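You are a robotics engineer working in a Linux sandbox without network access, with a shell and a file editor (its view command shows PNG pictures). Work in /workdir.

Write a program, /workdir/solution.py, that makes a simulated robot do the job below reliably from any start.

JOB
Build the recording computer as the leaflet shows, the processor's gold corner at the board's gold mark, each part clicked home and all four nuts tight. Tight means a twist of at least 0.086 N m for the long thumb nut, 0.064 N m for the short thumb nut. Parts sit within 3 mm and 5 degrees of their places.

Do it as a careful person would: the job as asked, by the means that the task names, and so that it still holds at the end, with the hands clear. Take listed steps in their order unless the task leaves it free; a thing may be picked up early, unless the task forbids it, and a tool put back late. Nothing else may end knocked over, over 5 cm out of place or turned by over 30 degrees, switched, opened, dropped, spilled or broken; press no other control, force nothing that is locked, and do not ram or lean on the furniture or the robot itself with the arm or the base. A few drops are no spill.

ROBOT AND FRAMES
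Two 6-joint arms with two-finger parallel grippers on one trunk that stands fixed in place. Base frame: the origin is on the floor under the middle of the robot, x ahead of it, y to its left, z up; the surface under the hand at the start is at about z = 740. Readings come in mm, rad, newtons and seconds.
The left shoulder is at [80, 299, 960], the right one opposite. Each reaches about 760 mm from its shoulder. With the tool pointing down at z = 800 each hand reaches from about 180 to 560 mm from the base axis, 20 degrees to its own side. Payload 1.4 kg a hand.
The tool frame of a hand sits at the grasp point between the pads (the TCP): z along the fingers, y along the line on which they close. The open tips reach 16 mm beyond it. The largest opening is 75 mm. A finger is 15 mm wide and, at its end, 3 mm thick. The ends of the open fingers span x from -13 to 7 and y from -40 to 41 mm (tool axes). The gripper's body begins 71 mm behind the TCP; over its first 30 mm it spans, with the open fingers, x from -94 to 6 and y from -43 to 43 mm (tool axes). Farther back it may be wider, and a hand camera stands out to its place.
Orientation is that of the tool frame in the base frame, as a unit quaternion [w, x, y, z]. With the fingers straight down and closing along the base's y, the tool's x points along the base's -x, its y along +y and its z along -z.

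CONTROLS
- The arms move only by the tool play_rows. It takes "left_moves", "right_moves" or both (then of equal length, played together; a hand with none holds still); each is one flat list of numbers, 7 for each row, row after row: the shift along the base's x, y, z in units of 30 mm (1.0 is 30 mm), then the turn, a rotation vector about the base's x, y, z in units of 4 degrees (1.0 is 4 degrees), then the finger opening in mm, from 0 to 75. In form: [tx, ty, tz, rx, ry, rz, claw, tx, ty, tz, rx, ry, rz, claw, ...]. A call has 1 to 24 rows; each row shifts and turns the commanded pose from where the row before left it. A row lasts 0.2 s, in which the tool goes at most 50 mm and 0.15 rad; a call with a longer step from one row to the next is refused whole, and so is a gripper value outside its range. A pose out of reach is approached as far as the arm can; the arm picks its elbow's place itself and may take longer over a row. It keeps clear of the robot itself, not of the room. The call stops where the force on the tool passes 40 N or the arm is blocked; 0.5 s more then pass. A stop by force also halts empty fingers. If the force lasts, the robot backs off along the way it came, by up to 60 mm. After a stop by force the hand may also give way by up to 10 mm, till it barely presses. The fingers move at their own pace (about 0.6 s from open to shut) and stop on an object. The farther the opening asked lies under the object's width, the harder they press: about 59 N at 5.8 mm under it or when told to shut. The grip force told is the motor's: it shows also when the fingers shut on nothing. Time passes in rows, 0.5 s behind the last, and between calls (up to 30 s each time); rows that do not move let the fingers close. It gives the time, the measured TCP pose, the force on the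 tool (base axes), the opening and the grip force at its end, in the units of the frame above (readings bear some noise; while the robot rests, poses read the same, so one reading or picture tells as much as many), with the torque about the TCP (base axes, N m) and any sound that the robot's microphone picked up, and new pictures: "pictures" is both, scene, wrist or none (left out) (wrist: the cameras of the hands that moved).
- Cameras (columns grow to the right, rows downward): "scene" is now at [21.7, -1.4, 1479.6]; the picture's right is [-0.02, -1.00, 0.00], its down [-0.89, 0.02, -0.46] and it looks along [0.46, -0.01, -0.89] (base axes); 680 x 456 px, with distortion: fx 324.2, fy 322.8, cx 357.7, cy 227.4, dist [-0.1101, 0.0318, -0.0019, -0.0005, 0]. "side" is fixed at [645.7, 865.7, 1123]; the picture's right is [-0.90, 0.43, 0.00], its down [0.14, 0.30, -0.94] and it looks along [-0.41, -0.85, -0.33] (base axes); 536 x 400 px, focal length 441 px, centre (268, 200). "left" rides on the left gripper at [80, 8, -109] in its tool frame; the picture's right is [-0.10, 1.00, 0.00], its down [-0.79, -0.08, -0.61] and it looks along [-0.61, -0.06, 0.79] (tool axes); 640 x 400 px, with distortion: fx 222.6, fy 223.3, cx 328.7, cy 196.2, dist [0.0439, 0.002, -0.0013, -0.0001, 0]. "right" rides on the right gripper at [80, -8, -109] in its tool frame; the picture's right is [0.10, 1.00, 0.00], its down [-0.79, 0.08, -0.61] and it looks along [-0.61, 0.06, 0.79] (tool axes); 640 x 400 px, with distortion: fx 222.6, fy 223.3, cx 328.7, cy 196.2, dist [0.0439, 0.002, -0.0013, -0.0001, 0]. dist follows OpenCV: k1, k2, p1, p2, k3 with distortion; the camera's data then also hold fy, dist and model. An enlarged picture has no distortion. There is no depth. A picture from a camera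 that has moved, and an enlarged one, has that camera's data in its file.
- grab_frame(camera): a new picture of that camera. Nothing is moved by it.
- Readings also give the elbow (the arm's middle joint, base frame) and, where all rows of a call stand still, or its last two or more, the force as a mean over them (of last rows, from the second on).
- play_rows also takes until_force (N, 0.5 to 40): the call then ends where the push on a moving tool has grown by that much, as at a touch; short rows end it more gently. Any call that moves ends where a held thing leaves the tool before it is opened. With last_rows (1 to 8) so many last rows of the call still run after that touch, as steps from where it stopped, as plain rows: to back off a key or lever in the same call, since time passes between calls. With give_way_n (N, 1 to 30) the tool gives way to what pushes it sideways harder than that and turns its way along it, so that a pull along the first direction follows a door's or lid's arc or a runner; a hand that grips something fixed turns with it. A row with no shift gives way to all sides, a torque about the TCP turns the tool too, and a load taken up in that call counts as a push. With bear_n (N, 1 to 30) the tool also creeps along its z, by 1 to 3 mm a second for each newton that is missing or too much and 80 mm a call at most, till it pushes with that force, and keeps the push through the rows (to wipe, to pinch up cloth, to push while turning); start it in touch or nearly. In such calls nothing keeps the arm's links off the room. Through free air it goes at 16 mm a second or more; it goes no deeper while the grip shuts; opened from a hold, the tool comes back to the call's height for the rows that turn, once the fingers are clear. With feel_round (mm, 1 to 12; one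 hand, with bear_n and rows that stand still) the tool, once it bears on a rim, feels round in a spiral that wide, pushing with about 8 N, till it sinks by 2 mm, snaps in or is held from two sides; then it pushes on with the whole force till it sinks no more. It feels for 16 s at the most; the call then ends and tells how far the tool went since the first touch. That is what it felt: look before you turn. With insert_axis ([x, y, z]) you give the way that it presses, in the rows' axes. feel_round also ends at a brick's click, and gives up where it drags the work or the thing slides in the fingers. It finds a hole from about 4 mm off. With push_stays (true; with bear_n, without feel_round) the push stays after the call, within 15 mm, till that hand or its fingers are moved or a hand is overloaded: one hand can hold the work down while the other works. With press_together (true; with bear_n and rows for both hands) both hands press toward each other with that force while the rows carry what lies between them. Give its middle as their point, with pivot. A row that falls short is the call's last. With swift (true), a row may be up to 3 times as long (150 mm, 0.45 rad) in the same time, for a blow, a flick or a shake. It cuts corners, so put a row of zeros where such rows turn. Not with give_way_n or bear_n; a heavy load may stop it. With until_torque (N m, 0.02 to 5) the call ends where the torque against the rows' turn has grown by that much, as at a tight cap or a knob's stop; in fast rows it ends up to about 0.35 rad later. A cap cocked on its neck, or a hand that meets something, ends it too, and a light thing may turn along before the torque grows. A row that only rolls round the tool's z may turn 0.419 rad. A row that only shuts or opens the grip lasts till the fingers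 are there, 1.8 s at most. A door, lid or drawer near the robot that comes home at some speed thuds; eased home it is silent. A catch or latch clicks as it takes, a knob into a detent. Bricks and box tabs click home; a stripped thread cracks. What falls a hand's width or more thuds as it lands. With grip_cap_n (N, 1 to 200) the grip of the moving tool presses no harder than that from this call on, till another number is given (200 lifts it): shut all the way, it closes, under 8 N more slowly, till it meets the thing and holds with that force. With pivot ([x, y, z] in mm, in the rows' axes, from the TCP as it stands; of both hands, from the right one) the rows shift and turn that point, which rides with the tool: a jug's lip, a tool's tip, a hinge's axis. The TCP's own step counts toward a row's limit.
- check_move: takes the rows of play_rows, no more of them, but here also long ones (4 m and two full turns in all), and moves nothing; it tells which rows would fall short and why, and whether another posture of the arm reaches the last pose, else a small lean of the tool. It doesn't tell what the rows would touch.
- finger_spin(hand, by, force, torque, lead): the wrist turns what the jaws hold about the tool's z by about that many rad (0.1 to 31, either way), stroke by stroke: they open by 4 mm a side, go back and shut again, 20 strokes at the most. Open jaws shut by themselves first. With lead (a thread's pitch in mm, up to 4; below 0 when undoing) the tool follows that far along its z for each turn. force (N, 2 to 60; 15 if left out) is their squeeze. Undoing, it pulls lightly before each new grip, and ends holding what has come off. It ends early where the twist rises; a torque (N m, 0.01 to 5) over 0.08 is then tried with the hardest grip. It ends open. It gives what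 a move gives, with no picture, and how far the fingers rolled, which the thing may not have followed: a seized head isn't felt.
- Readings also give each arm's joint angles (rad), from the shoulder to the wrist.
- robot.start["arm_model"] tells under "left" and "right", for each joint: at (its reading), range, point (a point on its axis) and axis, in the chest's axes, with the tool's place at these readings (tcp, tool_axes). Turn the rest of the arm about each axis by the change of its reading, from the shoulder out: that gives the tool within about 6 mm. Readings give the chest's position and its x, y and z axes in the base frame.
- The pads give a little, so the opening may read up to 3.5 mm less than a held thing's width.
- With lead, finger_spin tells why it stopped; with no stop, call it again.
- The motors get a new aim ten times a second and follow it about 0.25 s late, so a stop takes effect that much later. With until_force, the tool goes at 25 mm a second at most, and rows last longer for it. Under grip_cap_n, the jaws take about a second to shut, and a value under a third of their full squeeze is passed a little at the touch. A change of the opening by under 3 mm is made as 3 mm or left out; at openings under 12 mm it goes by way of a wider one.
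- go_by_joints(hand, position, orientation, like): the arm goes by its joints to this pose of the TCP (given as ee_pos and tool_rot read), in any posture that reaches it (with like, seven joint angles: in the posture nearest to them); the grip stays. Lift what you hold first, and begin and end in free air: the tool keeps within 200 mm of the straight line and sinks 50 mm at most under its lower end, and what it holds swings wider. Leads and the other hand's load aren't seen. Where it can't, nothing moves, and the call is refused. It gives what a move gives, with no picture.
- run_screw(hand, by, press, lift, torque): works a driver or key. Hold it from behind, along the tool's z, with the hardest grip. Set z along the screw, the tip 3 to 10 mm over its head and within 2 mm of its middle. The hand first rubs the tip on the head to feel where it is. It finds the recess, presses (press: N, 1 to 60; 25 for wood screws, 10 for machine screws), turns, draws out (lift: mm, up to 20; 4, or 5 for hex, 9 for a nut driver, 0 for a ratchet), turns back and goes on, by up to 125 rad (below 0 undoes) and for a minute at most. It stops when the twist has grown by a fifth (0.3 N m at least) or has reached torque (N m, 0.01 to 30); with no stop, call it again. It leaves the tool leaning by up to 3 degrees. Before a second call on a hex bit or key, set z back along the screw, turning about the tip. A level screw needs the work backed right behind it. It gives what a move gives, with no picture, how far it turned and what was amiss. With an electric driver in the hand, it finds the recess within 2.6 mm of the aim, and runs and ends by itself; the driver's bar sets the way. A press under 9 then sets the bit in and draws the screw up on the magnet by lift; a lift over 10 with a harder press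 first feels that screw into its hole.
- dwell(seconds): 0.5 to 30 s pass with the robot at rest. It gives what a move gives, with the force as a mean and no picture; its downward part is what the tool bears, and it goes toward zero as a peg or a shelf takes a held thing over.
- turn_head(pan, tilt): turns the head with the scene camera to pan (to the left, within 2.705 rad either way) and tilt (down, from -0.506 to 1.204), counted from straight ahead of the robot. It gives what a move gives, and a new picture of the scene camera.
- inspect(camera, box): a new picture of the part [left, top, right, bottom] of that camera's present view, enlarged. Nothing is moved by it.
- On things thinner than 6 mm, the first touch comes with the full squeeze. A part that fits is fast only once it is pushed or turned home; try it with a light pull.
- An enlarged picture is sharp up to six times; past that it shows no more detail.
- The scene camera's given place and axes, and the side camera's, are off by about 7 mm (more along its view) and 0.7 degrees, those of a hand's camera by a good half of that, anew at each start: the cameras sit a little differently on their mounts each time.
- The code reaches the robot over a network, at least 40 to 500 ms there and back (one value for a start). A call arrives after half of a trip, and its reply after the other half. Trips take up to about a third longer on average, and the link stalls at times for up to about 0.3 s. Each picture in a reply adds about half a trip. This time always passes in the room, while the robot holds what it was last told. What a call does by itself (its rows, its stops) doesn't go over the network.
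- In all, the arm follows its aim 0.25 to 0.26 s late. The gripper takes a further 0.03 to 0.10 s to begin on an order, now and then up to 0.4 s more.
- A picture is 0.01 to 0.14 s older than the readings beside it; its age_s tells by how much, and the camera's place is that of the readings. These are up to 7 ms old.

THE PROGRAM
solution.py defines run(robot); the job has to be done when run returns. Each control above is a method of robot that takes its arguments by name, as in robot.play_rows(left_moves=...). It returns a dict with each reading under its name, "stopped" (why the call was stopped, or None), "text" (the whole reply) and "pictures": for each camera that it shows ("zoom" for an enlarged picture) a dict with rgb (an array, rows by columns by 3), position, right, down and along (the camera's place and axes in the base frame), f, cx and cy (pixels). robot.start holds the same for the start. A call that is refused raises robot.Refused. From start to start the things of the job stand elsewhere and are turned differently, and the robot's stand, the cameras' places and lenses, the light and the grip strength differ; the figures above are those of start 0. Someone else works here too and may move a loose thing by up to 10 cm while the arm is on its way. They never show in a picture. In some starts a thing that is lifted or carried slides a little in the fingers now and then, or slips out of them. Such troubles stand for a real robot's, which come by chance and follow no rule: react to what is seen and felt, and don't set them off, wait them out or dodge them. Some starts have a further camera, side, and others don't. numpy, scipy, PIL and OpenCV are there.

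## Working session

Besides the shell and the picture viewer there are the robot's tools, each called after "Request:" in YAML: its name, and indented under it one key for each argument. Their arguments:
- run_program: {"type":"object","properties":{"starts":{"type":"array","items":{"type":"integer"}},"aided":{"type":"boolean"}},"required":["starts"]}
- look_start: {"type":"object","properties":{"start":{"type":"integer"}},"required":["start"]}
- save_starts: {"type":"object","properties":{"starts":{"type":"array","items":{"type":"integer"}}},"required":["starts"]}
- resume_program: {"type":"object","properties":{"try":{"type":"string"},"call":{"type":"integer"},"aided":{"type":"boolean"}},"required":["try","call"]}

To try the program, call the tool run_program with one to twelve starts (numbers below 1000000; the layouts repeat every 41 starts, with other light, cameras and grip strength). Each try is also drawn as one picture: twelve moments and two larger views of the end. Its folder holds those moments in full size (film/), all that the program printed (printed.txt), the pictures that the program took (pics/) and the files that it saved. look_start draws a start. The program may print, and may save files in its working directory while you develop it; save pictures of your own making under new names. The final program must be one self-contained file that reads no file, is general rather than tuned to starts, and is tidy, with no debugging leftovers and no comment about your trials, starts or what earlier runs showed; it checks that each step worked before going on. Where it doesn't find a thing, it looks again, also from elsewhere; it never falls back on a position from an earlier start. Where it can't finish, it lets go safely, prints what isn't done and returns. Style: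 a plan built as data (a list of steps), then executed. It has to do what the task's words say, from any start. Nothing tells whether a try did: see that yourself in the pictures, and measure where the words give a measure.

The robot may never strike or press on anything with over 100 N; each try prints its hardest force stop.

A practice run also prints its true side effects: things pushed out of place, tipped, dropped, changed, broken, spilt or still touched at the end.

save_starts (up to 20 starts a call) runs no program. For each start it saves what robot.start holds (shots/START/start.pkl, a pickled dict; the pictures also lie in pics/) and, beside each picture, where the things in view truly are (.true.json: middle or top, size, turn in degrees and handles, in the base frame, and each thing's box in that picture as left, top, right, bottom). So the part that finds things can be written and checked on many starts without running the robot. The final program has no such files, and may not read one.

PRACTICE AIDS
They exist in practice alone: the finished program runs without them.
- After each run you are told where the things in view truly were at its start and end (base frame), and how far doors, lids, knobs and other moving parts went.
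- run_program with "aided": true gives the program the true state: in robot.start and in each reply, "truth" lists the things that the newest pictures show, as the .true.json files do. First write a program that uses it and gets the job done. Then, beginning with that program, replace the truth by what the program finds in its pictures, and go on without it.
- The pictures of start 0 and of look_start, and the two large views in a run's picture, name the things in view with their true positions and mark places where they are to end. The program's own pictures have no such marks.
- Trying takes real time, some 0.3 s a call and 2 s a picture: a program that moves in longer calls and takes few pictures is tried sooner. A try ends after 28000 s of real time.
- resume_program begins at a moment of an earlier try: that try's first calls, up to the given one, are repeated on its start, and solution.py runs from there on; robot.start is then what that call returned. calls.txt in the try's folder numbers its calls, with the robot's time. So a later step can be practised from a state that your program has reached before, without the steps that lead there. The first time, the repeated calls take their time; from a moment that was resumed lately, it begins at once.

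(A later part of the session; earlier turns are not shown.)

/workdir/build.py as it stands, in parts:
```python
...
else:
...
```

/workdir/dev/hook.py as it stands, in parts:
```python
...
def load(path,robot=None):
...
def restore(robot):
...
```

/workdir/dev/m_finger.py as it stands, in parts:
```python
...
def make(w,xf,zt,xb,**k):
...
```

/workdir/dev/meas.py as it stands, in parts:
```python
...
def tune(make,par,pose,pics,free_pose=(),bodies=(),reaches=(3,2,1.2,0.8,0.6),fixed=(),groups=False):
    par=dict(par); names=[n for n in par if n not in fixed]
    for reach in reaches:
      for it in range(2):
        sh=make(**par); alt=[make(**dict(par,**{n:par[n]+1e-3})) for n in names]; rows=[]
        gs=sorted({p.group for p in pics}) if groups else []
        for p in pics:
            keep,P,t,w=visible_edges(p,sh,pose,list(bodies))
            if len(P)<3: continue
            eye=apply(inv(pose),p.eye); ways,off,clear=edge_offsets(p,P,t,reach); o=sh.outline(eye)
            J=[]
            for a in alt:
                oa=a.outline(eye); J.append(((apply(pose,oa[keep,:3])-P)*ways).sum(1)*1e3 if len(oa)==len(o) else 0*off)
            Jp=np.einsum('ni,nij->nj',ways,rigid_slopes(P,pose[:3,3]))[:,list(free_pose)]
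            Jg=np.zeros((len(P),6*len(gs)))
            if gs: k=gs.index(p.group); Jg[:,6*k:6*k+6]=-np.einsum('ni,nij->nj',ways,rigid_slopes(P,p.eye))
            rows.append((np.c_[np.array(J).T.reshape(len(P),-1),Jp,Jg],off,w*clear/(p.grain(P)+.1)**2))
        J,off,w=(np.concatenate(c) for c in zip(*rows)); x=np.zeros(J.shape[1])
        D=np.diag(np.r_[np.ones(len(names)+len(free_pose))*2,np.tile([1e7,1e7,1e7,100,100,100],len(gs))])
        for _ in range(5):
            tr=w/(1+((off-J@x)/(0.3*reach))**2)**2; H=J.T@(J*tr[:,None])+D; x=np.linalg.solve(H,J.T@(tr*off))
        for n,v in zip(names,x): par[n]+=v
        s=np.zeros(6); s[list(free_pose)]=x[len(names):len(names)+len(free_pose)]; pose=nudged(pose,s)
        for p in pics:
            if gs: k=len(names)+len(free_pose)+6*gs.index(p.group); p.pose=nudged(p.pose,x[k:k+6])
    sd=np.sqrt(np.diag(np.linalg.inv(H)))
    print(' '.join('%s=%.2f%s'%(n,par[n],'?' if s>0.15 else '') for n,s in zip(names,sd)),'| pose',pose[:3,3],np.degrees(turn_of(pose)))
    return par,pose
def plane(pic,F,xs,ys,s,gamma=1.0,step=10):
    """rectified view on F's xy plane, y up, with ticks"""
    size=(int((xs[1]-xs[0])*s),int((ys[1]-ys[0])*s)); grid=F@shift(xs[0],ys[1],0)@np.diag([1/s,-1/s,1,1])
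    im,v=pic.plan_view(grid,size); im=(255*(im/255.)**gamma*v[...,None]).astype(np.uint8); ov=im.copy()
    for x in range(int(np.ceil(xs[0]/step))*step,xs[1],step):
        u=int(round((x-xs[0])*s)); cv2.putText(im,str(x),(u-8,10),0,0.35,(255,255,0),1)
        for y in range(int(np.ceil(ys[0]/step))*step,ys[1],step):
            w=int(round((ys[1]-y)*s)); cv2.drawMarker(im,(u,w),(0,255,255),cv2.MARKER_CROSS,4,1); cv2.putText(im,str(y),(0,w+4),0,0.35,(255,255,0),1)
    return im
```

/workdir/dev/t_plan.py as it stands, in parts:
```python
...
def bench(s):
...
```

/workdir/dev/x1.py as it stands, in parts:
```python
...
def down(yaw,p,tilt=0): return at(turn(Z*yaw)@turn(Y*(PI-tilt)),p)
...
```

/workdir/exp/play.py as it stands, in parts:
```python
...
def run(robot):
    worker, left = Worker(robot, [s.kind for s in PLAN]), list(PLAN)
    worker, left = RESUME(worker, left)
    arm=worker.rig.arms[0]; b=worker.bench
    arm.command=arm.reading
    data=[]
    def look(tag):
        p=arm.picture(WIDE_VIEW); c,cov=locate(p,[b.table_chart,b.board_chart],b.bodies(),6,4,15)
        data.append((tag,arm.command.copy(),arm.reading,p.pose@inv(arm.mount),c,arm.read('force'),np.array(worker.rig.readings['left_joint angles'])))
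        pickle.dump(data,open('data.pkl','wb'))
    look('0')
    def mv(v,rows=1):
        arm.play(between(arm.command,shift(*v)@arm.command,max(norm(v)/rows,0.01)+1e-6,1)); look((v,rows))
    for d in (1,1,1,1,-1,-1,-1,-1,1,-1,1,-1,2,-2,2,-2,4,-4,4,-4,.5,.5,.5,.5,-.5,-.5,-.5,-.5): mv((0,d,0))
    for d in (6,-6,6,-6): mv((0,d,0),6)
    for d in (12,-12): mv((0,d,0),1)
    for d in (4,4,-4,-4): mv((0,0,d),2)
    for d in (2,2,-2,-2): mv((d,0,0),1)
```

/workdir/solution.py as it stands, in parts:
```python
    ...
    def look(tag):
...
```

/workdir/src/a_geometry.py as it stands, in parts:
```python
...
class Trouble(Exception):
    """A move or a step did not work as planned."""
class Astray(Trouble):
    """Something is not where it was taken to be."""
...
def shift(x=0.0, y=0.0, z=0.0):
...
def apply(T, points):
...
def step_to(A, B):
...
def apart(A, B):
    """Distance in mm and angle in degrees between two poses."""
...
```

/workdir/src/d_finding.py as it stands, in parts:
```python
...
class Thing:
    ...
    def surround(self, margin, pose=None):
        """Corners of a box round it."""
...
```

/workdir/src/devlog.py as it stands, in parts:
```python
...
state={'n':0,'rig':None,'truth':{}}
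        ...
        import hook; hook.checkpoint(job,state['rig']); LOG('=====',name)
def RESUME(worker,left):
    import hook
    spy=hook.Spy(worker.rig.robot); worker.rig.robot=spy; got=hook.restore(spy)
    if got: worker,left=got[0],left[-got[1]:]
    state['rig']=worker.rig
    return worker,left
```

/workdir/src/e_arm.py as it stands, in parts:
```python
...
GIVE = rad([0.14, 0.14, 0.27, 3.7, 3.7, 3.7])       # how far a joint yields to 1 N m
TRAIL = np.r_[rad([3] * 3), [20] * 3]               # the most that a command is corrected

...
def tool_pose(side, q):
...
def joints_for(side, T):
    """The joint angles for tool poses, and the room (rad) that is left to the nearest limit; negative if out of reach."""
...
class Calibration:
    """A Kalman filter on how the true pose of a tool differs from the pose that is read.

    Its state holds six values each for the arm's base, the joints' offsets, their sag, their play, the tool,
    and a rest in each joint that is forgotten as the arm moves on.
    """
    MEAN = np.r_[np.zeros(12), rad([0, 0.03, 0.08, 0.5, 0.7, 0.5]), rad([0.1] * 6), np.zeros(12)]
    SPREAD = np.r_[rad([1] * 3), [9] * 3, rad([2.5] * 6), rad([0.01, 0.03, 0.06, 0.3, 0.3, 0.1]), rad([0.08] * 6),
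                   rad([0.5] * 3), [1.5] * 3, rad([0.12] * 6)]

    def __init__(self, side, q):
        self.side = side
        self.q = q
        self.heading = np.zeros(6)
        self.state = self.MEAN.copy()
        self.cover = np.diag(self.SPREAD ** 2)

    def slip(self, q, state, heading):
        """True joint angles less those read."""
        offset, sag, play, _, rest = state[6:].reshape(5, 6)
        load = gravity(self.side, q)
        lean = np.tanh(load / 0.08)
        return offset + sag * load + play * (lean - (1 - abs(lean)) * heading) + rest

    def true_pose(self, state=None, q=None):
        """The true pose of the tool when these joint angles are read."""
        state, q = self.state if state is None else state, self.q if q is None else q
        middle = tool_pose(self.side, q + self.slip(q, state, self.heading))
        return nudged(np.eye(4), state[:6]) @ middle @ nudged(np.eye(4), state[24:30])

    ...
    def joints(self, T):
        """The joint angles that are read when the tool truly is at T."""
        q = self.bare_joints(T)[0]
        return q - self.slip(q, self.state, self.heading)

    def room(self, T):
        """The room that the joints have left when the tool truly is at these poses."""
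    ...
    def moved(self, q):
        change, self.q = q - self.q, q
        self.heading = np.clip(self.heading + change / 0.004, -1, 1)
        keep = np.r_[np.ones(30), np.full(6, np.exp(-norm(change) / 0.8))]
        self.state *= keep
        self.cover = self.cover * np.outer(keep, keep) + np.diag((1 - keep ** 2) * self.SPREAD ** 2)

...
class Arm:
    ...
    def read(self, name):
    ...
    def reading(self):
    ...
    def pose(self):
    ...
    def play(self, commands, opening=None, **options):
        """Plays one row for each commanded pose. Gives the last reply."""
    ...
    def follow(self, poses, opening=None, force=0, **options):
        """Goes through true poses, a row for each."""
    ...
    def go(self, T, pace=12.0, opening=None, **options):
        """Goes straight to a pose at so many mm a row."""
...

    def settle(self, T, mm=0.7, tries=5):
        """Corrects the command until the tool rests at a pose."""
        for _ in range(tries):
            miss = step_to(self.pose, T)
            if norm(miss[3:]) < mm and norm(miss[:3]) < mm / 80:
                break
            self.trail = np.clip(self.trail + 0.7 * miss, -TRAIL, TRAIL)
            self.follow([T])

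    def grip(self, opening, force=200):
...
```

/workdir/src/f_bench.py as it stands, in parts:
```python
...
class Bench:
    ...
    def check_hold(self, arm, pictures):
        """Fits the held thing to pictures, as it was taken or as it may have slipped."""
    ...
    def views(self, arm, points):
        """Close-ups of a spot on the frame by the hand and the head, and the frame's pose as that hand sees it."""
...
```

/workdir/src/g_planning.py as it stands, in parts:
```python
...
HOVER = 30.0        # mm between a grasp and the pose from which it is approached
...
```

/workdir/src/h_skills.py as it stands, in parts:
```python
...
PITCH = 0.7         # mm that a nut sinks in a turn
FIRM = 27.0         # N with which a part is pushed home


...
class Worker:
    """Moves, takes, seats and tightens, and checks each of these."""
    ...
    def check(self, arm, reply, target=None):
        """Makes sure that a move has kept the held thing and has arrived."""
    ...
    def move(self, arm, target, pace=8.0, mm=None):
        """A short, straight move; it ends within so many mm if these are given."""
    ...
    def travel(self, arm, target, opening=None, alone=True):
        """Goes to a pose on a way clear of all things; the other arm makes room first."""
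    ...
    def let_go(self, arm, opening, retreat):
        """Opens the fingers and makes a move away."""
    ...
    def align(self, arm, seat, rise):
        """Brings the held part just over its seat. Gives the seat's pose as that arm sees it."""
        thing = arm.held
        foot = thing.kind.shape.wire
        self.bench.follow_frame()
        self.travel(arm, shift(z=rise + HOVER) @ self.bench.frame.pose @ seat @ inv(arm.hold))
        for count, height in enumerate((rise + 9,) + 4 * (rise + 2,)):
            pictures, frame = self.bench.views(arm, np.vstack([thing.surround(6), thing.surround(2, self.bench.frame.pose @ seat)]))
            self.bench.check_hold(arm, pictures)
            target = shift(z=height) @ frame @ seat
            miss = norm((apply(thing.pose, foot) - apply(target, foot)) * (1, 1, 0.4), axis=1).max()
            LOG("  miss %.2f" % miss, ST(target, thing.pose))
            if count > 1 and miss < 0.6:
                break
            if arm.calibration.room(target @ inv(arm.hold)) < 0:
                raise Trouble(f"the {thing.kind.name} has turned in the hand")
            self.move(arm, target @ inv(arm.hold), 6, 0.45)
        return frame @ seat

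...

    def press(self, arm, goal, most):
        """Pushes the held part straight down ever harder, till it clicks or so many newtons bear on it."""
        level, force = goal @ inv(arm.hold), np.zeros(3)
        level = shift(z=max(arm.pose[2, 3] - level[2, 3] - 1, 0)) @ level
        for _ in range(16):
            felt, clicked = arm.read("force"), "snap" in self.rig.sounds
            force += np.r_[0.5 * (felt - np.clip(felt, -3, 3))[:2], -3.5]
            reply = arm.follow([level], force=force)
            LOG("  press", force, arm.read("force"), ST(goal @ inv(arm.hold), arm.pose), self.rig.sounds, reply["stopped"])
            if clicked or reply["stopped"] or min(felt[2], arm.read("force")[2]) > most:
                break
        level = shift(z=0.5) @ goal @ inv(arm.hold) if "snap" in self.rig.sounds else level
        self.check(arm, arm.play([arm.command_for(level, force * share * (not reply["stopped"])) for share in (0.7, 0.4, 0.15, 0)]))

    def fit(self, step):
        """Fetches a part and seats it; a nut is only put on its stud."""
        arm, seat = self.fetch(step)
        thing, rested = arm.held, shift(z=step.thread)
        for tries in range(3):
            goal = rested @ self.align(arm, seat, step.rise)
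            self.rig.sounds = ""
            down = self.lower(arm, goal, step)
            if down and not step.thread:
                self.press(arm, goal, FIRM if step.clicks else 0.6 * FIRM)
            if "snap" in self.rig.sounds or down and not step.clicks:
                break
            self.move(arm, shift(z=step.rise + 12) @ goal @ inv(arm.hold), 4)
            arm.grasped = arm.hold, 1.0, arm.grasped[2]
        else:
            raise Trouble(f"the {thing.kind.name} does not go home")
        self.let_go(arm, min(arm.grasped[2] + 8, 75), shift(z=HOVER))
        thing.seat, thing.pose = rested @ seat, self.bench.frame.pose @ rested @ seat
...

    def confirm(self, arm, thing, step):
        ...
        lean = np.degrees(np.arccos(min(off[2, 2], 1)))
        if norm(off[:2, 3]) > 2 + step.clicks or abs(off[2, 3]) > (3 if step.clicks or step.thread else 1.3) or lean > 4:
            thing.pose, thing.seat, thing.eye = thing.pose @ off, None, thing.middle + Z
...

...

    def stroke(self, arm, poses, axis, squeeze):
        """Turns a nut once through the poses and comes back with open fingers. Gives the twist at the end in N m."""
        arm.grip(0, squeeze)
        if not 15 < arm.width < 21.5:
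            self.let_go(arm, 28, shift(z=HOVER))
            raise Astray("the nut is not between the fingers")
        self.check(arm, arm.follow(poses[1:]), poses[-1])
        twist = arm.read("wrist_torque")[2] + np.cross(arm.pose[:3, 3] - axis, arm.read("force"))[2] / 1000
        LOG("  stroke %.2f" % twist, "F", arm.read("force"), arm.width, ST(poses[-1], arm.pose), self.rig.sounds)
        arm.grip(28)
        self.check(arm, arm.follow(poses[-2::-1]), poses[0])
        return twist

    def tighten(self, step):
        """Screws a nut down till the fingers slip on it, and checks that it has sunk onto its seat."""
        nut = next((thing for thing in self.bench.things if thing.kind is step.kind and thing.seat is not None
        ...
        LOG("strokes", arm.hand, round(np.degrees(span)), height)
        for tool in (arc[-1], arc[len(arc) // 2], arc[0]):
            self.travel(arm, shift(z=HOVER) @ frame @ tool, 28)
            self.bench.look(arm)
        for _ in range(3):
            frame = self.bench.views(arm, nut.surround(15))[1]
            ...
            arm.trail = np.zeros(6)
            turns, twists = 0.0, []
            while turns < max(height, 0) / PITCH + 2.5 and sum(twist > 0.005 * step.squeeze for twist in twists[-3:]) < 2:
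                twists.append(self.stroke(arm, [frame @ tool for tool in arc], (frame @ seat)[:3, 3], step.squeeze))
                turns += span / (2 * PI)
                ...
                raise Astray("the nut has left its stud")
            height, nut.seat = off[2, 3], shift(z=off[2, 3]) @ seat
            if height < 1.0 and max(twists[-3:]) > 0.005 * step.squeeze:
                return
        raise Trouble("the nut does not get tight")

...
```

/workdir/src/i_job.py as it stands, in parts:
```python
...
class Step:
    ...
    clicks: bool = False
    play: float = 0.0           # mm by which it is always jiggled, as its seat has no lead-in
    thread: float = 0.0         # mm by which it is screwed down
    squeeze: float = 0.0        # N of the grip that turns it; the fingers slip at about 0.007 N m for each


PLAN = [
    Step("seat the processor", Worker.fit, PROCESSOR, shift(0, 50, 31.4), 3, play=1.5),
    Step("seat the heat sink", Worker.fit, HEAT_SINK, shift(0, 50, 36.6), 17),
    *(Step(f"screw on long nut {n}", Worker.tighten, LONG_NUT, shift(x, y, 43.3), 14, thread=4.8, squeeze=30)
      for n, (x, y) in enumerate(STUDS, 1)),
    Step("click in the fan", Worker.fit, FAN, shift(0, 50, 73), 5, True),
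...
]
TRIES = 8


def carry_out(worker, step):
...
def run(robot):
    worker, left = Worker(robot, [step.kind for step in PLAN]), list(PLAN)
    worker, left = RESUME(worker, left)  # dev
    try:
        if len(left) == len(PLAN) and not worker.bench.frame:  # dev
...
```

```bash
cd /workdir && python - <<'EOF'
import re
s=open('src/devlog.py').read()
s=s[:s.index('def RESUME')]+'''def RESUME(robot,make,plan):
    import hook
    spy=hook.Spy(robot); got=hook.restore(spy)
    worker,left=(got[0],list(plan[-got[1]:])) if got else (make(spy),list(plan))
    state['rig']=worker.rig
    return worker,left
'''
open('src/devlog.py','w').write(s)
s=open('src/i_job.py').read()
s=s.replace('''    worker, left = Worker(robot, [step.kind for step in PLAN]), list(PLAN)
    worker, left = RESUME(worker, left)  # dev
''','''    # final: worker, left = Worker(robot, [step.kind for step in PLAN]), list(PLAN)
    worker, left = RESUME(robot, lambda spy: Worker(spy, [step.kind for step in PLAN]), PLAN)  # dev
''')
open('src/i_job.py','w').write(s)
s=open('exp/play.py').read()
s=s.replace('''    worker, left = Worker(robot, [s.kind for s in PLAN]), list(PLAN)
    worker, left = RESUME(worker, left)
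''','''    worker, left = RESUME(robot, None, PLAN)
''')
open('exp/play.py','w').write(s)
EOF
cp exp/play.py solution.py
```

```text
(no output)
```

Request:
resume_program:
  try: "027_start0"
  call: 413

```text
start 0: the program ran to its end; ended at 542 s after 85 calls; force stops 0; side effects: none; picture: runs/029_start0/film.png
truly, at the start (base frame, mm): open computer frame middle [380.0, 40.0, 791.0], turned -89.0 degrees; processor middle [437.0, -381.0, 769.0], turned -66.0 degrees; heat sink middle [447.0, -242.0, 760.0], turned 163.0 degrees; long thumb nut middle [221.0, -200.0, 773.0], turned 39.0 degrees; long thumb nut middle [250.0, -271.0, 773.0], turned 56.0 degrees; cooling fan middle [556.0, -251.0, 750.0], turned -92.0 degrees; memory stick middle [521.0, 365.0, 766.0], turned -94.0 degrees; memory stick middle [518.0, 331.0, 766.0], turned -94.0 degrees; memory stick middle [515.0, 299.0, 766.0], turned -94.0 degrees; memory stick middle [513.0, 267.0, 766.0], turned -94.0 degrees; chip cooler middle [613.0, -114.0, 750.0], turned -8.0 degrees; graphics card middle [330.0, 373.0, 780.0], turned -85.0 degrees; sound card middle [270.0, 387.0, 779.0], turned -85.0 degrees; short thumb nut middle [343.0, -302.0, 748.0], turned -158.0 degrees; short thumb nut middle [322.0, -401.0, 748.0], turned -3.0 degrees; drive middle [458.0, -428.0, 795.0], turned -66.0 degrees
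truly, at the end (base frame, mm): open computer frame middle [380.0, 40.0, 791.0], turned -89.0 degrees; processor middle [430.0, 58.0, 774.0], turned -89.0 degrees; heat sink middle [447.0, -242.0, 760.0], turned 163.0 degrees; long thumb nut middle [221.0, -200.0, 773.0], turned 39.0 degrees; long thumb nut middle [250.0, -271.0, 773.0], turned 56.0 degrees; cooling fan middle [556.0, -251.0, 750.0], turned -92.0 degrees; memory stick middle [521.0, 365.0, 766.0], turned -94.0 degrees; memory stick middle [518.0, 331.0, 766.0], turned -94.0 degrees; memory stick middle [515.0, 299.0, 766.0], turned -94.0 degrees; memory stick middle [513.0, 267.0, 766.0], turned -94.0 degrees; chip cooler middle [613.0, -114.0, 750.0], turned -8.0 degrees; graphics card middle [330.0, 373.0, 780.0], turned -85.0 degrees; sound card middle [270.0, 387.0, 779.0], turned -85.0 degrees; short thumb nut middle [343.0, -302.0, 748.0], turned -158.0 degrees; short thumb nut middle [322.0, -401.0, 748.0], turned -3.0 degrees; drive middle [459.0, -431.0, 795.0], turned -66.0 degrees
```

```bash
cd /workdir && cat > dev/m_play.py <<'EOF'
import sys; sys.path.insert(0,'/workdir/src')
from i_job import *
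import pickle
np.set_printoptions(precision=2,suppress=True,linewidth=200)
D=pickle.load(open(sys.argv[1],'rb'))
q0=None
for tag,cmd,rd,T,c,F,qj in D:
    qc,qr,qt=(joints_for(-1,A)[0] for A in (cmd,rd,T))
    if q0 is None: q0=qt-qr; r0=rd; t0=T; c0=cmd
    print('%-18s'%(tag,),'cmd',(cmd-c0)[:3,3],'read',(rd-r0)[:3,3],'true',(T-t0)[:3,3],'slip',np.degrees(qt-qr-q0),'F',F)
EOF
python dev/m_play.py runs/029_start0/data.pkl
```

```text
0                  cmd [0. 0. 0.] read [0. 0. 0.] true [0. 0. 0.] slip [0. 0. 0. 0. 0. 0.] F [ 0.2  0.  -0.4]
((0, 1, 0), 1)     cmd [0. 1. 0.] read [-0.9  0.3  0.1] true [-0.66  0.51 -0.04] slip [-0.04  0.01  0.01 -0.04  0.01 -0.04] F [ 1.9 -2.1 -0.3]
((0, 1, 0), 1)     cmd [0. 2. 0.] read [-0.5  2.2  0.3] true [-1.21  1.64 -0.17] slip [ 0.11  0.04  0.04 -0.02 -0.01  0.01] F [ 6.3 -5.4 -0.3]
((0, 1, 0), 1)     cmd [0. 3. 0.] read [-1.2  3.5 -0.6] true [-1.8   2.99 -0.72] slip [ 0.11 -0.12  0.24 -0.19  0.   -0.12] F [ 3.1 -2.5 -0.1]
((0, 1, 0), 1)     cmd [0. 4. 0.] read [-1.3  3.6 -0.6] true [-1.77  3.05 -0.68] slip [ 0.1  -0.1   0.18 -0.16 -0.01 -0.14] F [ 2.6 -1.  -0.1]
((0, -1, 0), 1)    cmd [0. 3. 0.] read [0.4 2.1 0.8] true [0.33 1.54 1.04] slip [ 0.07 -0.13  0.17 -0.2   0.01 -0.05] F [-3.4  2.4  0.5]
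((0, -1, 0), 1)    cmd [0. 2. 0.] read [0.2 1.2 1. ] true [0.7  1.28 1.48] slip [-0.03 -0.05 -0.02 -0.03  0.03 -0.07] F [-3.3  2.2  0.5]
((0, -1, 0), 1)    cmd [0. 1. 0.] read [-0.3  0.2  1.3] true [0.52 1.08 1.46] slip [-0.14 -0.07  0.1  -0.13  0.03 -0.08] F [ 0.1  0.1 -0.1]
((0, -1, 0), 1)    cmd [0. 0. 0.] read [-0.3 -0.4  1.2] true [0.54 0.46 1.66] slip [-0.14 -0.07  0.01 -0.03  0.03 -0.1 ] F [-1.6  2.   0. ]
((0, 1, 0), 1)     cmd [0. 1. 0.] read [-0.3 -0.2  1. ] true [0.41 0.49 1.47] slip [-0.1  -0.02 -0.06  0.04  0.05 -0.07] F [-0.2  0.5  0.1]
((0, -1, 0), 1)    cmd [0. 0. 0.] read [-0.3 -0.2  0.9] true [0.34 0.51 1.38] slip [-0.1  -0.03 -0.05  0.05  0.05 -0.07] F [-0.5  0.6  0.1]
((0, 1, 0), 1)     cmd [0. 1. 0.] read [-0.4 -0.2  0.8] true [0.28 0.52 1.3 ] slip [-0.1  -0.01 -0.09  0.08  0.05 -0.08] F [0.3 0.8 0.3]
((0, -1, 0), 1)    cmd [0. 0. 0.] read [ 0.2 -0.7  0. ] true [ 0.97 -0.04  0.39] slip [-0.11 -0.22  0.3  -0.31  0.02 -0.09] F [-2.7  2.1  0. ]
((0, 2, 0), 1)     cmd [0. 2. 0.] read [-0.8  1.8  0.1] true [-0.88  1.38 -0.32] slip [ 0.06  0.05  0.   -0.08  0.03 -0.02] F [ 3.4 -2.9 -1. ]
((0, -2, 0), 1)    cmd [0. 0. 0.] read [ 0.8 -0.5  0.9] true [ 1.47 -0.42  1.49] slip [-0.05 -0.27  0.33 -0.37  0.03 -0.03] F [-5.   3.4  0.2]
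((0, 2, 0), 1)     cmd [0. 2. 0.] read [-0.1  1.7  0. ] true [-0.53  1.16 -0.16] slip [ 0.1   0.05 -0.04  0.03  0.02  0.02] F [ 2.2 -2.  -0.3]
((0, -2, 0), 1)    cmd [0. 0. 0.] read [-0.1 -0.2  0.6] true [0.17 0.49 0.46] slip [-0.07 -0.07  0.17 -0.14  0.04 -0.04] F [-0.6  1.  -0.1]
((0, 4, 0), 1)     cmd [0. 4. 0.] read [-1.3  3.  -0.4] true [-2.32  2.52 -0.78] slip [ 0.14 -0.08  0.25 -0.14  0.04 -0.02] F [ 5.2 -5.5 -1.9]
((0, -4, 0), 1)    cmd [0. 0. 0.] read [-0.4  0.3  0.6] true [0.24 0.57 0.9 ] slip [-0.05  0.   -0.07 -0.    0.06 -0.08] F [-3.6  2.9 -0.3]
((0, 4, 0), 1)     cmd [0. 4. 0.] read [-1.7  4.6  0.3] true [-2.38  3.98 -0.03] slip [ 0.12 -0.03  0.13 -0.12  0.03  0.01] F [ 3.5 -2.6 -0.3]
((0, -4, 0), 1)    cmd [0. 0. 0.] read [0.4 0.2 1.8] true [1.23 1.21 2.16] slip [-0.15 -0.08  0.06 -0.07  0.05 -0.06] F [-2.8  2.5  0.5]
((0, 0.5, 0), 1)   cmd [0.  0.5 0. ] read [0.6 0.3 2. ] true [1.23 1.15 2.16] slip [-0.11 -0.1   0.14 -0.13  0.05 -0.04] F [-1.2  1.2  0.5]
((0, 0.5, 0), 1)   cmd [0. 1. 0.] read [0.  1.9 1.3] true [0.15 1.94 1.26] slip [ 0.   -0.05  0.1  -0.13  0.05 -0.01] F [ 2.  -1.3  0. ]
((0, 0.5, 0), 1)   cmd [0.  1.5 0. ] read [-0.1  1.9  1.3] true [0.14 1.96 1.25] slip [-0.   -0.01  0.03 -0.08  0.06 -0.02] F [ 1.9 -1.1 -0.6]
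((0, 0.5, 0), 1)   cmd [0. 2. 0.] read [0.2 2.4 1.4] true [0.14 1.99 1.28] slip [ 0.07 -0.02  0.06 -0.11  0.04 -0.03] F [ 0.8 -0.6 -1.4]
((0, -0.5, 0), 1)  cmd [0.  1.5 0. ] read [-0.2  1.8  1.5] true [0.14 1.98 1.33] slip [-0.02 -0.02  0.06 -0.12  0.06 -0.04] F [ 0.9 -1.5  0.3]
((0, -0.5, 0), 1)  cmd [0. 1. 0.] read [0.1 2.2 1.2] true [0.12 1.98 1.33] slip [ 0.04 -0.04  0.04 -0.07  0.06  0.01] F [ 1.8 -0.6  0.4]
((0, -0.5, 0), 1)  cmd [0.  0.5 0. ] read [1.1 0.5 1.4] true [1.45 1.01 1.84] slip [-0.05 -0.22  0.29 -0.23  0.06 -0.06] F [-2.9  2.3 -0.3]
((0, -0.5, 0), 1)  cmd [0. 0. 0.] read [1.1 0.5 1.4] true [1.48 0.98 1.85] slip [-0.05 -0.2   0.27 -0.22  0.07 -0.06] F [-2.1  2.2  0.3]
((0, 6, 0), 6)     cmd [0. 6. 0.] read [ 0.6  5.6 -0.1] true [-0.07  5.   -0.01] slip [ 0.12 -0.16  0.26 -0.2   0.03  0.02] F [ 0.1 -0.7 -1.2]
((0, -6, 0), 6)    cmd [0. 0. 0.] read [0.4 0.3 2.3] true [1.43 1.18 2.51] slip [-0.14 -0.11  0.14 -0.19  0.08 -0.07] F [-2.9  2.1 -0.5]
((0, 6, 0), 6)     cmd [0. 6. 0.] read [-1.2  6.   1. ] true [-1.83  5.34  0.67] slip [ 0.13  0.03  0.02 -0.04  0.06  0.05] F [ 5.3 -5.2 -1.5]
((0, -6, 0), 6)    cmd [0. 0. 0.] read [ 0.6 -0.1  1.5] true [1.46 0.61 2.01] slip [-0.1  -0.04 -0.04 -0.    0.1  -0.01] F [-3.   2.8  0.3]
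((0, 12, 0), 1)    cmd [ 0. 12.  0.] read [ 0.  11.3  1.5] true [-0.44 10.56  1.35] slip [ 0.12  0.07 -0.11  0.05  0.05 -0.01] F [ 3.8 -3.3  0.4]
((0, -12, 0), 1)   cmd [0. 0. 0.] read [0.7 0.1 3.1] true [1.53 0.78 3.33] slip [-0.09 -0.19  0.29 -0.31  0.1  -0.13] F [-3.4  2.8 -0.4]
((0, 0, 4), 2)     cmd [0. 0. 4.] read [0.8 0.4 5.1] true [1.45 0.8  4.96] slip [-0.09  0.02 -0.02 -0.05 -0.01 -0.05] F [ 3.7 -2.9 -0.9]
((0, 0, 4), 2)     cmd [0. 0. 8.] read [-0.2 -0.4  7.7] true [0.83 0.58 7.33] slip [-0.14 -0.03  0.14 -0.19  0.09 -0.11] F [-0.3  0.1 -1.7]
((0, 0, -4), 2)    cmd [0. 0. 4.] read [0.7 0.  5.3] true [1.49 0.04 6.08] slip [-0.03 -0.21  0.18 -0.23  0.08 -0.08] F [-5.5  3.7  0.4]
((0, 0, -4), 2)    cmd [0. 0. 0.] read [0.7 0.  2.1] true [1.16 0.27 2.35] slip [-0.06 -0.02 -0.03  0.01 -0.01 -0.08] F [0.4 0.2 1.7]
((2, 0, 0), 1)     cmd [2. 0. 0.] read [ 2.3 -0.5  1.3] true [ 2.54 -0.76  1.62] slip [ 0.01 -0.1   0.1  -0.13 -0.03 -0.08] F [-1.5  2.7 -0.4]
((2, 0, 0), 1)     cmd [4. 0. 0.] read [ 4.2 -0.5  1.7] true [ 4.09 -1.26  1.28] slip [ 0.1   0.01  0.09 -0.16  0.01 -0.01] F [-1.9  2.  -0.4]
((-2, 0, 0), 1)    cmd [2. 0. 0.] read [ 1.7 -0.2  0.2] true [ 1.88  0.48 -0.02] slip [-0.09 -0.18  0.37 -0.28 -0.04 -0.13] F [ 2.6 -2.2 -0.5]
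((-2, 0, 0), 1)    cmd [0. 0. 0.] read [-0.1  1.1  0. ] true [ 0.21  1.76 -0.05] slip [-0.1  -0.08  0.15 -0.11 -0.04 -0.07] F [ 2.  -2.6 -0.5]
```

```bash
cd /workdir && cat > dev/m_play2.py <<'EOF'
import sys; sys.path.insert(0,'/workdir/src')
from i_job import *
import pickle
from scipy.optimize import least_squares
np.set_printoptions(precision=2,suppress=True,linewidth=200)
D=pickle.load(open(sys.argv[1],'rb'))
Q=np.array([joints_for(-1,d[2])[0] for d in D]); QJ=np.array([d[6][[0,1,3,4,5,6]] for d in D])
print(np.degrees((Q-QJ*np.sign((Q*QJ).mean(0))).std(0)), np.degrees(Q-Q[0])[:14])
def res(p,mode):
    off=p[:6]; b=abs(p[6:12]); s=np.zeros(6); out=[]; prev=Q[0]
    for q,d in zip(Q,D):
        if mode=='play': s=np.clip(s-(q-prev),-b,b)
        elif mode=='one': s=np.clip(s-(q-prev),-b*[1,0,0,0,0,0],b*[1,0,0,0,0,0])
        elif mode=='same': s=np.clip(s-(q-prev),-b[0],b[0])
        elif mode=='none': s=0
        elif mode=='old':
            h=np.clip((h if out else 0)+(q-prev)/0.004,-1,1); s=-h*b*[1,0,0,0,0,1]
        prev=q
        e=step_to(tool_pose(-1,q+off+s),d[3]); out.append(np.r_[e[:3]*100,e[3:]])
    return np.array(out)[2:]
for mode in ('none','old','one','same','play'):
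    r=least_squares(lambda p:res(p,mode).ravel(),np.r_[joints_for(-1,D[0][3])[0]-Q[0],[0.002]*6],diff_step=1e-2,x_scale=0.001)
    print(mode,np.degrees(r.x[6:]),res(r.x,mode).std(0))
EOF
python dev/m_play2.py runs/029_start0/data.pkl
```

```text
[0.04 0.06 0.12 0.1  0.04 0.05] [[ 0.    0.    0.    0.    0.    0.  ]
 [ 0.04 -0.11  0.21  0.02  0.01  0.04]
 [-0.19 -0.46  0.78 -0.32  0.   -0.02]
 [-0.27 -0.59  1.26 -0.56  0.01  0.06]
 [-0.27 -0.63  1.33 -0.59  0.01  0.06]
 [-0.26 -0.53  0.76 -0.46 -0.01 -0.01]
 [-0.15 -0.59  0.8  -0.56 -0.03  0.  ]
 [-0.01 -0.56  0.68 -0.46 -0.03  0.06]
 [ 0.05 -0.46  0.51 -0.39 -0.03  0.12]
 [ 0.03 -0.48  0.6  -0.46 -0.03  0.1 ]
 [ 0.03 -0.47  0.61 -0.47 -0.03  0.1 ]
 [ 0.03 -0.49  0.66 -0.51 -0.03  0.11]
 [ 0.04  0.04 -0.09 -0.06 -0.01  0.13]
 [-0.13 -0.44  0.79 -0.35  0.    0.04]]
none [0.11 0.11 0.11 0.11 0.11 0.11] [0.08 0.12 0.14 0.51 0.59 0.31]
old [0.13 0.51 0.11 0.11 0.11 0.07] [0.08 0.12 0.07 0.3  0.33 0.31]
one [0.12 0.11 0.11 0.11 0.11 0.11] [0.08 0.12 0.07 0.21 0.15 0.31]
same [0.06 0.11 0.11 0.11 0.11 0.11] [0.09 0.11 0.11 0.34 0.35 0.28]
play [0.12 0.04 0.01 0.01 0.05 0.04] [0.07 0.09 0.05 0.18 0.15 0.25]
```

```bash
cd /workdir
python - <<'EOF'
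s=open('src/e_arm.py').read()
s=s.replace('''TRAIL = np.r_''','''PLAY = rad(0.12)                                    # half the backlash of a joint
TRAIL = np.r_''')
s=s.replace('''    Its state holds six values each for the arm's base, the joints' offsets, their sag, their play, the tool,
    and a rest in each joint that is forgotten as the arm moves on.
    """
    MEAN = np.r_[np.zeros(12), rad([0, 0.03, 0.08, 0.5, 0.7, 0.5]), rad([0.1] * 6), np.zeros(12)]
    SPREAD = np.r_[rad([1] * 3), [9] * 3, rad([2.5] * 6), rad([0.01, 0.03, 0.06, 0.3, 0.3, 0.1]), rad([0.08] * 6),
''','''    Its state holds six values each for the arm's base, the joints' offsets, their sag, the tool,
    and a rest in each joint that is forgotten as the arm moves on.
    """
    MEAN = np.r_[np.zeros(12), rad([0, 0.03, 0.08, 0.5, 0.7, 0.5]), np.zeros(12)]
    SPREAD = np.r_[rad([1] * 3), [9] * 3, rad([2.5] * 6), rad([0.01, 0.03, 0.06, 0.3, 0.3, 0.1]),
''')
s=s.replace('''    def slip(self, q, state, heading):
        """True joint angles less those read."""
        offset, sag, play, _, rest = state[6:].reshape(5, 6)
''','''    def slip(self, q, state):
        """True joint angles less those read."""
        offset, sag, _, rest = state[6:].reshape(4, 6)
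''')
s=s.replace("play * (lean - (1 - abs(lean)) * heading)","PLAY * (lean - (1 - abs(lean)) * self.heading)")
s=s.replace("self.slip(q, state, self.heading)","self.slip(q, state)").replace("self.slip(q, self.state, self.heading)","self.slip(q, self.state)")
s=s.replace("state[24:30]","state[18:24]")
s=s.replace('''change / 0.004, -1, 1)
        keep = np.r_[np.ones(30), np.full(6, np.exp(-norm(change) / 0.8))]''','''change / PLAY, -1, 1)
        keep = np.r_[np.ones(24), np.full(6, np.exp(-norm(change) / 0.8 - min(5 * norm(change), 0.02)))]''')
s=s.replace('''    def settle(self, T, mm=0.7, tries=5):
        """Corrects the command until the tool rests at a pose."""
        for _ in range(tries):
            miss = step_to(self.pose, T)
            if norm(miss[3:]) < mm and norm(miss[:3]) < mm / 80:
                break
            self.trail = np.clip(self.trail + 0.7 * miss, -TRAIL, TRAIL)
            self.follow([T])
''','''    def settle(self, T, mm):
        """Corrects the command until the tool rests within about so many mm of a pose."""
        for count in range(9):
            miss = step_to(self.pose, T)
            if max(norm(miss[3:] * (1, 1, 0.6)), 70 * norm(miss[:3])) < mm + 0.05 * count:
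                break
            self.trail = np.clip(self.trail + 0.6 * miss, -TRAIL, TRAIL)
            self.follow([T])

    def feel(self, radius):
        """Lets the robot feel round for a hole below, and eases the push afterwards."""
        up = self.reading[:3, :3] @ self.pose[2, :3]
        reply = self.play([self.command] * 2, bear_n=9, feel_round=radius, insert_axis=(-up).tolist())
        LOG("  felt", [l for l in reply["text"].splitlines() if "touch" in l or "feel" in l], self.read("force"))
        if not reply["stopped"]:
            reply = self.play([shift(*k * up) @ self.command for k in range(1, 9)], until_force=2)
            LOG("  eased", reply["stopped"], self.read("force"))
        self.command, self.trail = self.reading, np.zeros(6)
''')
open('src/e_arm.py','w').write(s)

s=open('src/h_skills.py').read()
a=s.index("        for count, height in enumerate((rise + 9,)"); b=s.index("    def press(")
s=s[:a]+'''        for _ in range(5):
            pictures, frame = self.bench.views(arm, np.vstack([thing.surround(6), thing.surround(2, self.bench.frame.pose @ seat)]))
            self.bench.check_hold(arm, pictures)
            target = shift(z=rise + 3) @ frame @ seat
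            miss = norm((apply(thing.pose, foot) - apply(target, foot)) * (1, 1, 0.4), axis=1).max()
            LOG("  miss %.2f" % miss, ST(target, thing.pose))
            if arm.calibration.room(target @ inv(arm.hold)) < 0:
                raise Trouble(f"the {thing.kind.name} has turned in the hand")
            if miss > 2.5:
                self.move(arm, target @ inv(arm.hold), 6, 0.8)
            else:
                arm.settle(target @ inv(arm.hold), 0.5)
                break
        return frame @ seat

    def lower(self, arm, goal, step):
        """Lowers the held part into its seat, feeling round where it meets a rim; True if it got down."""
        level = goal @ inv(arm.hold)
        for feel in (False, True):
            if feel:
                arm.feel(3)
            self.check(arm, arm.go(shift(z=-1.5) @ level, 2, until_force=12))
            height = arm.pose[2, 3] - level[2, 3]
            LOG(" lower", feel, "h %.1f" % height, "F", arm.read("force"), ST(level, arm.pose), self.rig.sounds)
            if height < (3.5 if step.clicks else min(0.4 * (step.rise - step.thread), 3.5)):
                return True
        return False

'''+s[b:]
s=s.replace("self.press(arm, goal, FIRM if step.clicks else 0.6 * FIRM)","self.press(arm, goal, FIRM if step.clicks else GENTLE)")
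s=s.replace('''FIRM = 27.0         # N with which a part is pushed home
''','''FIRM = 27.0         # N with which a part is pushed till it clicks
GENTLE = 9.0        # N with which a part without a catch is pushed down
''')
s=s.replace('''        if norm(off[:2, 3]) > 2 + step.clicks or abs(off[2, 3]) > (3 if step.clicks or step.thread else 1.3) or lean > 4:''',
'''        if norm(off[:2, 3]) > 2 + step.clicks or off[2, 3] > (3 if step.clicks or step.thread else 1.6) or lean > 4:''')
a=s.index("    def stroke(self, arm"); b=s.index("    def tighten(")
s=s[:a]+'''    def stroke(self, arm, poses, axis, squeeze):
        """Turns a nut once through the poses and comes back with open fingers. True if they slipped on it."""
        arm.grip(0, squeeze)
        if not 15 < arm.width < 21.5:
            self.let_go(arm, 28, shift(z=HOVER))
            raise Astray("the nut is not between the fingers")
        reply = arm.follow(poses[1:])
        twist = arm.read("wrist_torque")[2] + np.cross(arm.pose[:3, 3] - axis, arm.read("force"))[2] / 1000
        reached = int(np.argmin([apart(arm.pose, pose)[1] for pose in poses]))
        LOG("  stroke %.2f" % twist, "F", arm.read("force"), arm.width, ST(poses[reached], arm.pose), self.rig.sounds, reply["stopped"])
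        arm.grip(28)
        self.check(arm, arm.follow(poses[reached::-1]), poses[0])
        return twist > 0.005 * squeeze or "left the tool" in str(reply["stopped"])

'''+s[b:]
s=s.replace('''        for tool in (arc[-1], arc[len(arc) // 2], arc[0]):
            self.travel(arm, shift(z=HOVER) @ frame @ tool, 28)
            self.bench.look(arm)
        for _ in range(3):''','''        self.travel(arm, shift(z=HOVER) @ frame @ arc[0], 28)
        for _ in range(3):''')
s=s.replace('''            turns, twists = 0.0, []
            while turns < max(height, 0) / PITCH + 2.5 and sum(twist > 0.005 * step.squeeze for twist in twists[-3:]) < 2:
                twists.append(''','''            turns, slips = 0.0, []
            while turns < max(height, 0) / PITCH + 2.5 and sum(slips[-3:]) < 2:
                slips.append(''')
s=s.replace("if height < 1.0 and max(twists[-3:]) > 0.005 * step.squeeze:","if height < 1.2 and any(slips[-3:]):")
open('src/h_skills.py','w').write(s)
s=open('src/i_job.py').read()
s=s.replace('''    play: float = 0.0           # mm by which it is always jiggled, as its seat has no lead-in
''','').replace("shift(0, 50, 31.4), 3, play=1.5)","shift(0, 50, 31.1), 3.3)")
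open('src/i_job.py','w').write(s)
EOF
grep -n "settle\|step.play" src/*.py; tail -60 runs/027_start0/log.txt | cut -c1-170 | head -40; grep -o "processor[^;]*" runs/027_start0/truth.txt | tail -1; grep -o "open computer frame[^;]*" runs/027_start0/truth.txt | tail -1
```

```text
src/d_finding.py:33:    def settled(self):
src/d_finding.py:79:        shape, guess = thing.kind.shape, thing.settled()
src/e_arm.py:216:    def settle(self, T, mm):
src/f_bench.py:144:            guess = other.settled() if rest.mm < 2 else other.pose
src/h_skills.py:41:            arm.settle(target, mm)
src/h_skills.py:152:        thing.pose = thing.settled()
src/h_skills.py:227:                arm.settle(target @ inv(arm.hold), 0.5)
  look left 2.0 6 268 True [0.1 0.1 0.0|-0.1 -0.2 -0.4]
  look left 0.4 5 266 True [0.0 0.0 -0.0|0.0 -0.0 0.0]
  views 0.78 [-0.1 -0.0 -0.0|0.0 0.0 0.3]
TROUBLE Trouble the left arm did not get there: stopped in row 12 (left hand): the held thing left the tool; the commanded pose is now the measured one @681/919 cpu108
  frame 0.76 [0.0 -0.0 -0.0|0.2 0.3 0.0]
strokes left 195 4.7999999999999545 @683/920 cpu109
 travel left 16 [431.5 112.3 864.3] tilt 0 @683/920 cpu109
  look left 1.9 6 188 True [-0.0 -0.0 -0.2|-0.5 -0.9 0.1]
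 travel left 12 [432.5 112.  864.3] tilt 0 @685/926 cpu110
  look left 2.0 6 259 True [-0.0 0.1 0.1|0.1 0.4 0.1]
 travel left 9 [432.6 113.1 864.3] tilt 0 @687/930 cpu110
  look left 2.0 6 263 True [-0.0 0.1 -0.0|-0.3 -0.2 -0.2]
  look left 0.4 5 262 True [-0.0 0.0 -0.0|0.0 0.0 0.0]
  views 0.79 [-0.1 -0.0 -0.0|0.1 0.1 0.3]
TROUBLE Trouble the left arm did not get there: stopped in row 13 (left hand): the held thing left the tool; the commanded pose is now the measured one @697/946 cpu112
  frame 0.76 [0.0 -0.0 -0.0|0.2 0.3 0.0]
strokes left 195 4.7999999999999545 @699/947 cpu112
 travel left 16 [431.5 112.3 864.3] tilt 0 @699/947 cpu113
  look left 1.8 6 197 True [0.1 0.1 -0.2|-0.8 -1.5 -0.5]
 travel left 12 [432.5 112.  864.3] tilt 0 @701/952 cpu113
  look left 2.0 6 257 True [-0.0 -0.1 0.1|1.0 0.8 0.6]
 travel left 9 [432.6 113.1 864.3] tilt 0 @703/956 cpu114
  look left 2.0 6 266 True [0.0 -0.2 0.1|1.2 0.2 0.6]
  look left 0.4 5 266 True [0.0 0.0 -0.0|0.1 -0.0 0.0]
  views 0.79 [-0.1 -0.0 -0.0|0.0 0.0 0.3]
TROUBLE Trouble the left arm did not get there: stopped in row 13 (left hand): the held thing left the tool; the commanded pose is now the measured one @712/971 cpu115
  frame 0.76 [0.0 -0.0 -0.0|0.2 0.3 0.0]
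strokes left 195 4.7999999999999545 @714/972 cpu116
 travel left 16 [431.5 112.3 864.3] tilt 0 @714/972 cpu116
  look left 1.8 5 193 True [0.1 -0.0 -0.2|-0.7 -1.4 -0.4]
 travel left 12 [432.5 112.  864.3] tilt 0 @716/977 cpu117
  look left 2.0 6 257 True [-0.0 -0.1 -0.0|0.5 0.2 0.8]
 travel left 9 [432.6 113.1 864.3] tilt 0 @718/982 cpu118
  look left 1.9 6 269 True [-0.0 -0.2 0.0|0.6 -0.5 0.1]
  look left 0.3 5 271 True [0.0 0.0 0.0|-0.1 0.0 -0.1]
  views 0.78 [-0.1 -0.0 -0.0|0.3 -0.0 0.4]
TROUBLE Trouble the left arm did not get there: stopped in row 13 (left hand): the held thing left the tool; the commanded pose is now the measured one @727/997 cpu119
  frame 0.76 [0.0 -0.0 0.0|0.2 0.3 0.0]
strokes left 195 4.7999999999999545 @729/998 cpu120
 travel left 16 [431.5 112.3 864.3] tilt 0 @729/998 cpu120
processor [429.0, 58.0, 774.0] y-89.0 t0
open computer frame [380.0, 40.0, 791.0] y-89.0 t0
```

```bash
cd /workdir && python - <<'EOF'
s=open('src/h_skills.py').read()
s=s.replace('''            height, nut.seat = off[2, 3], shift(z=off[2, 3]) @ seat
            if height < 1.2 and any(slips[-3:]):
                return
''','''            if off[2, 3] < 1.2 and (any(slips[-3:]) or height < 1.2):
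                nut.seat = seat
                return
            height, nut.seat = off[2, 3], shift(z=off[2, 3]) @ seat
''')
open('src/h_skills.py','w').write(s)
s=open('src/i_job.py').read()
s=s.replace("TRIES = 8\n","TRIES = 8\nTRIES = 4  # dev\n")
open('src/i_job.py','w').write(s)
EOF
python build.py dev; python -c "import solution"
```

```text
(no output)
```

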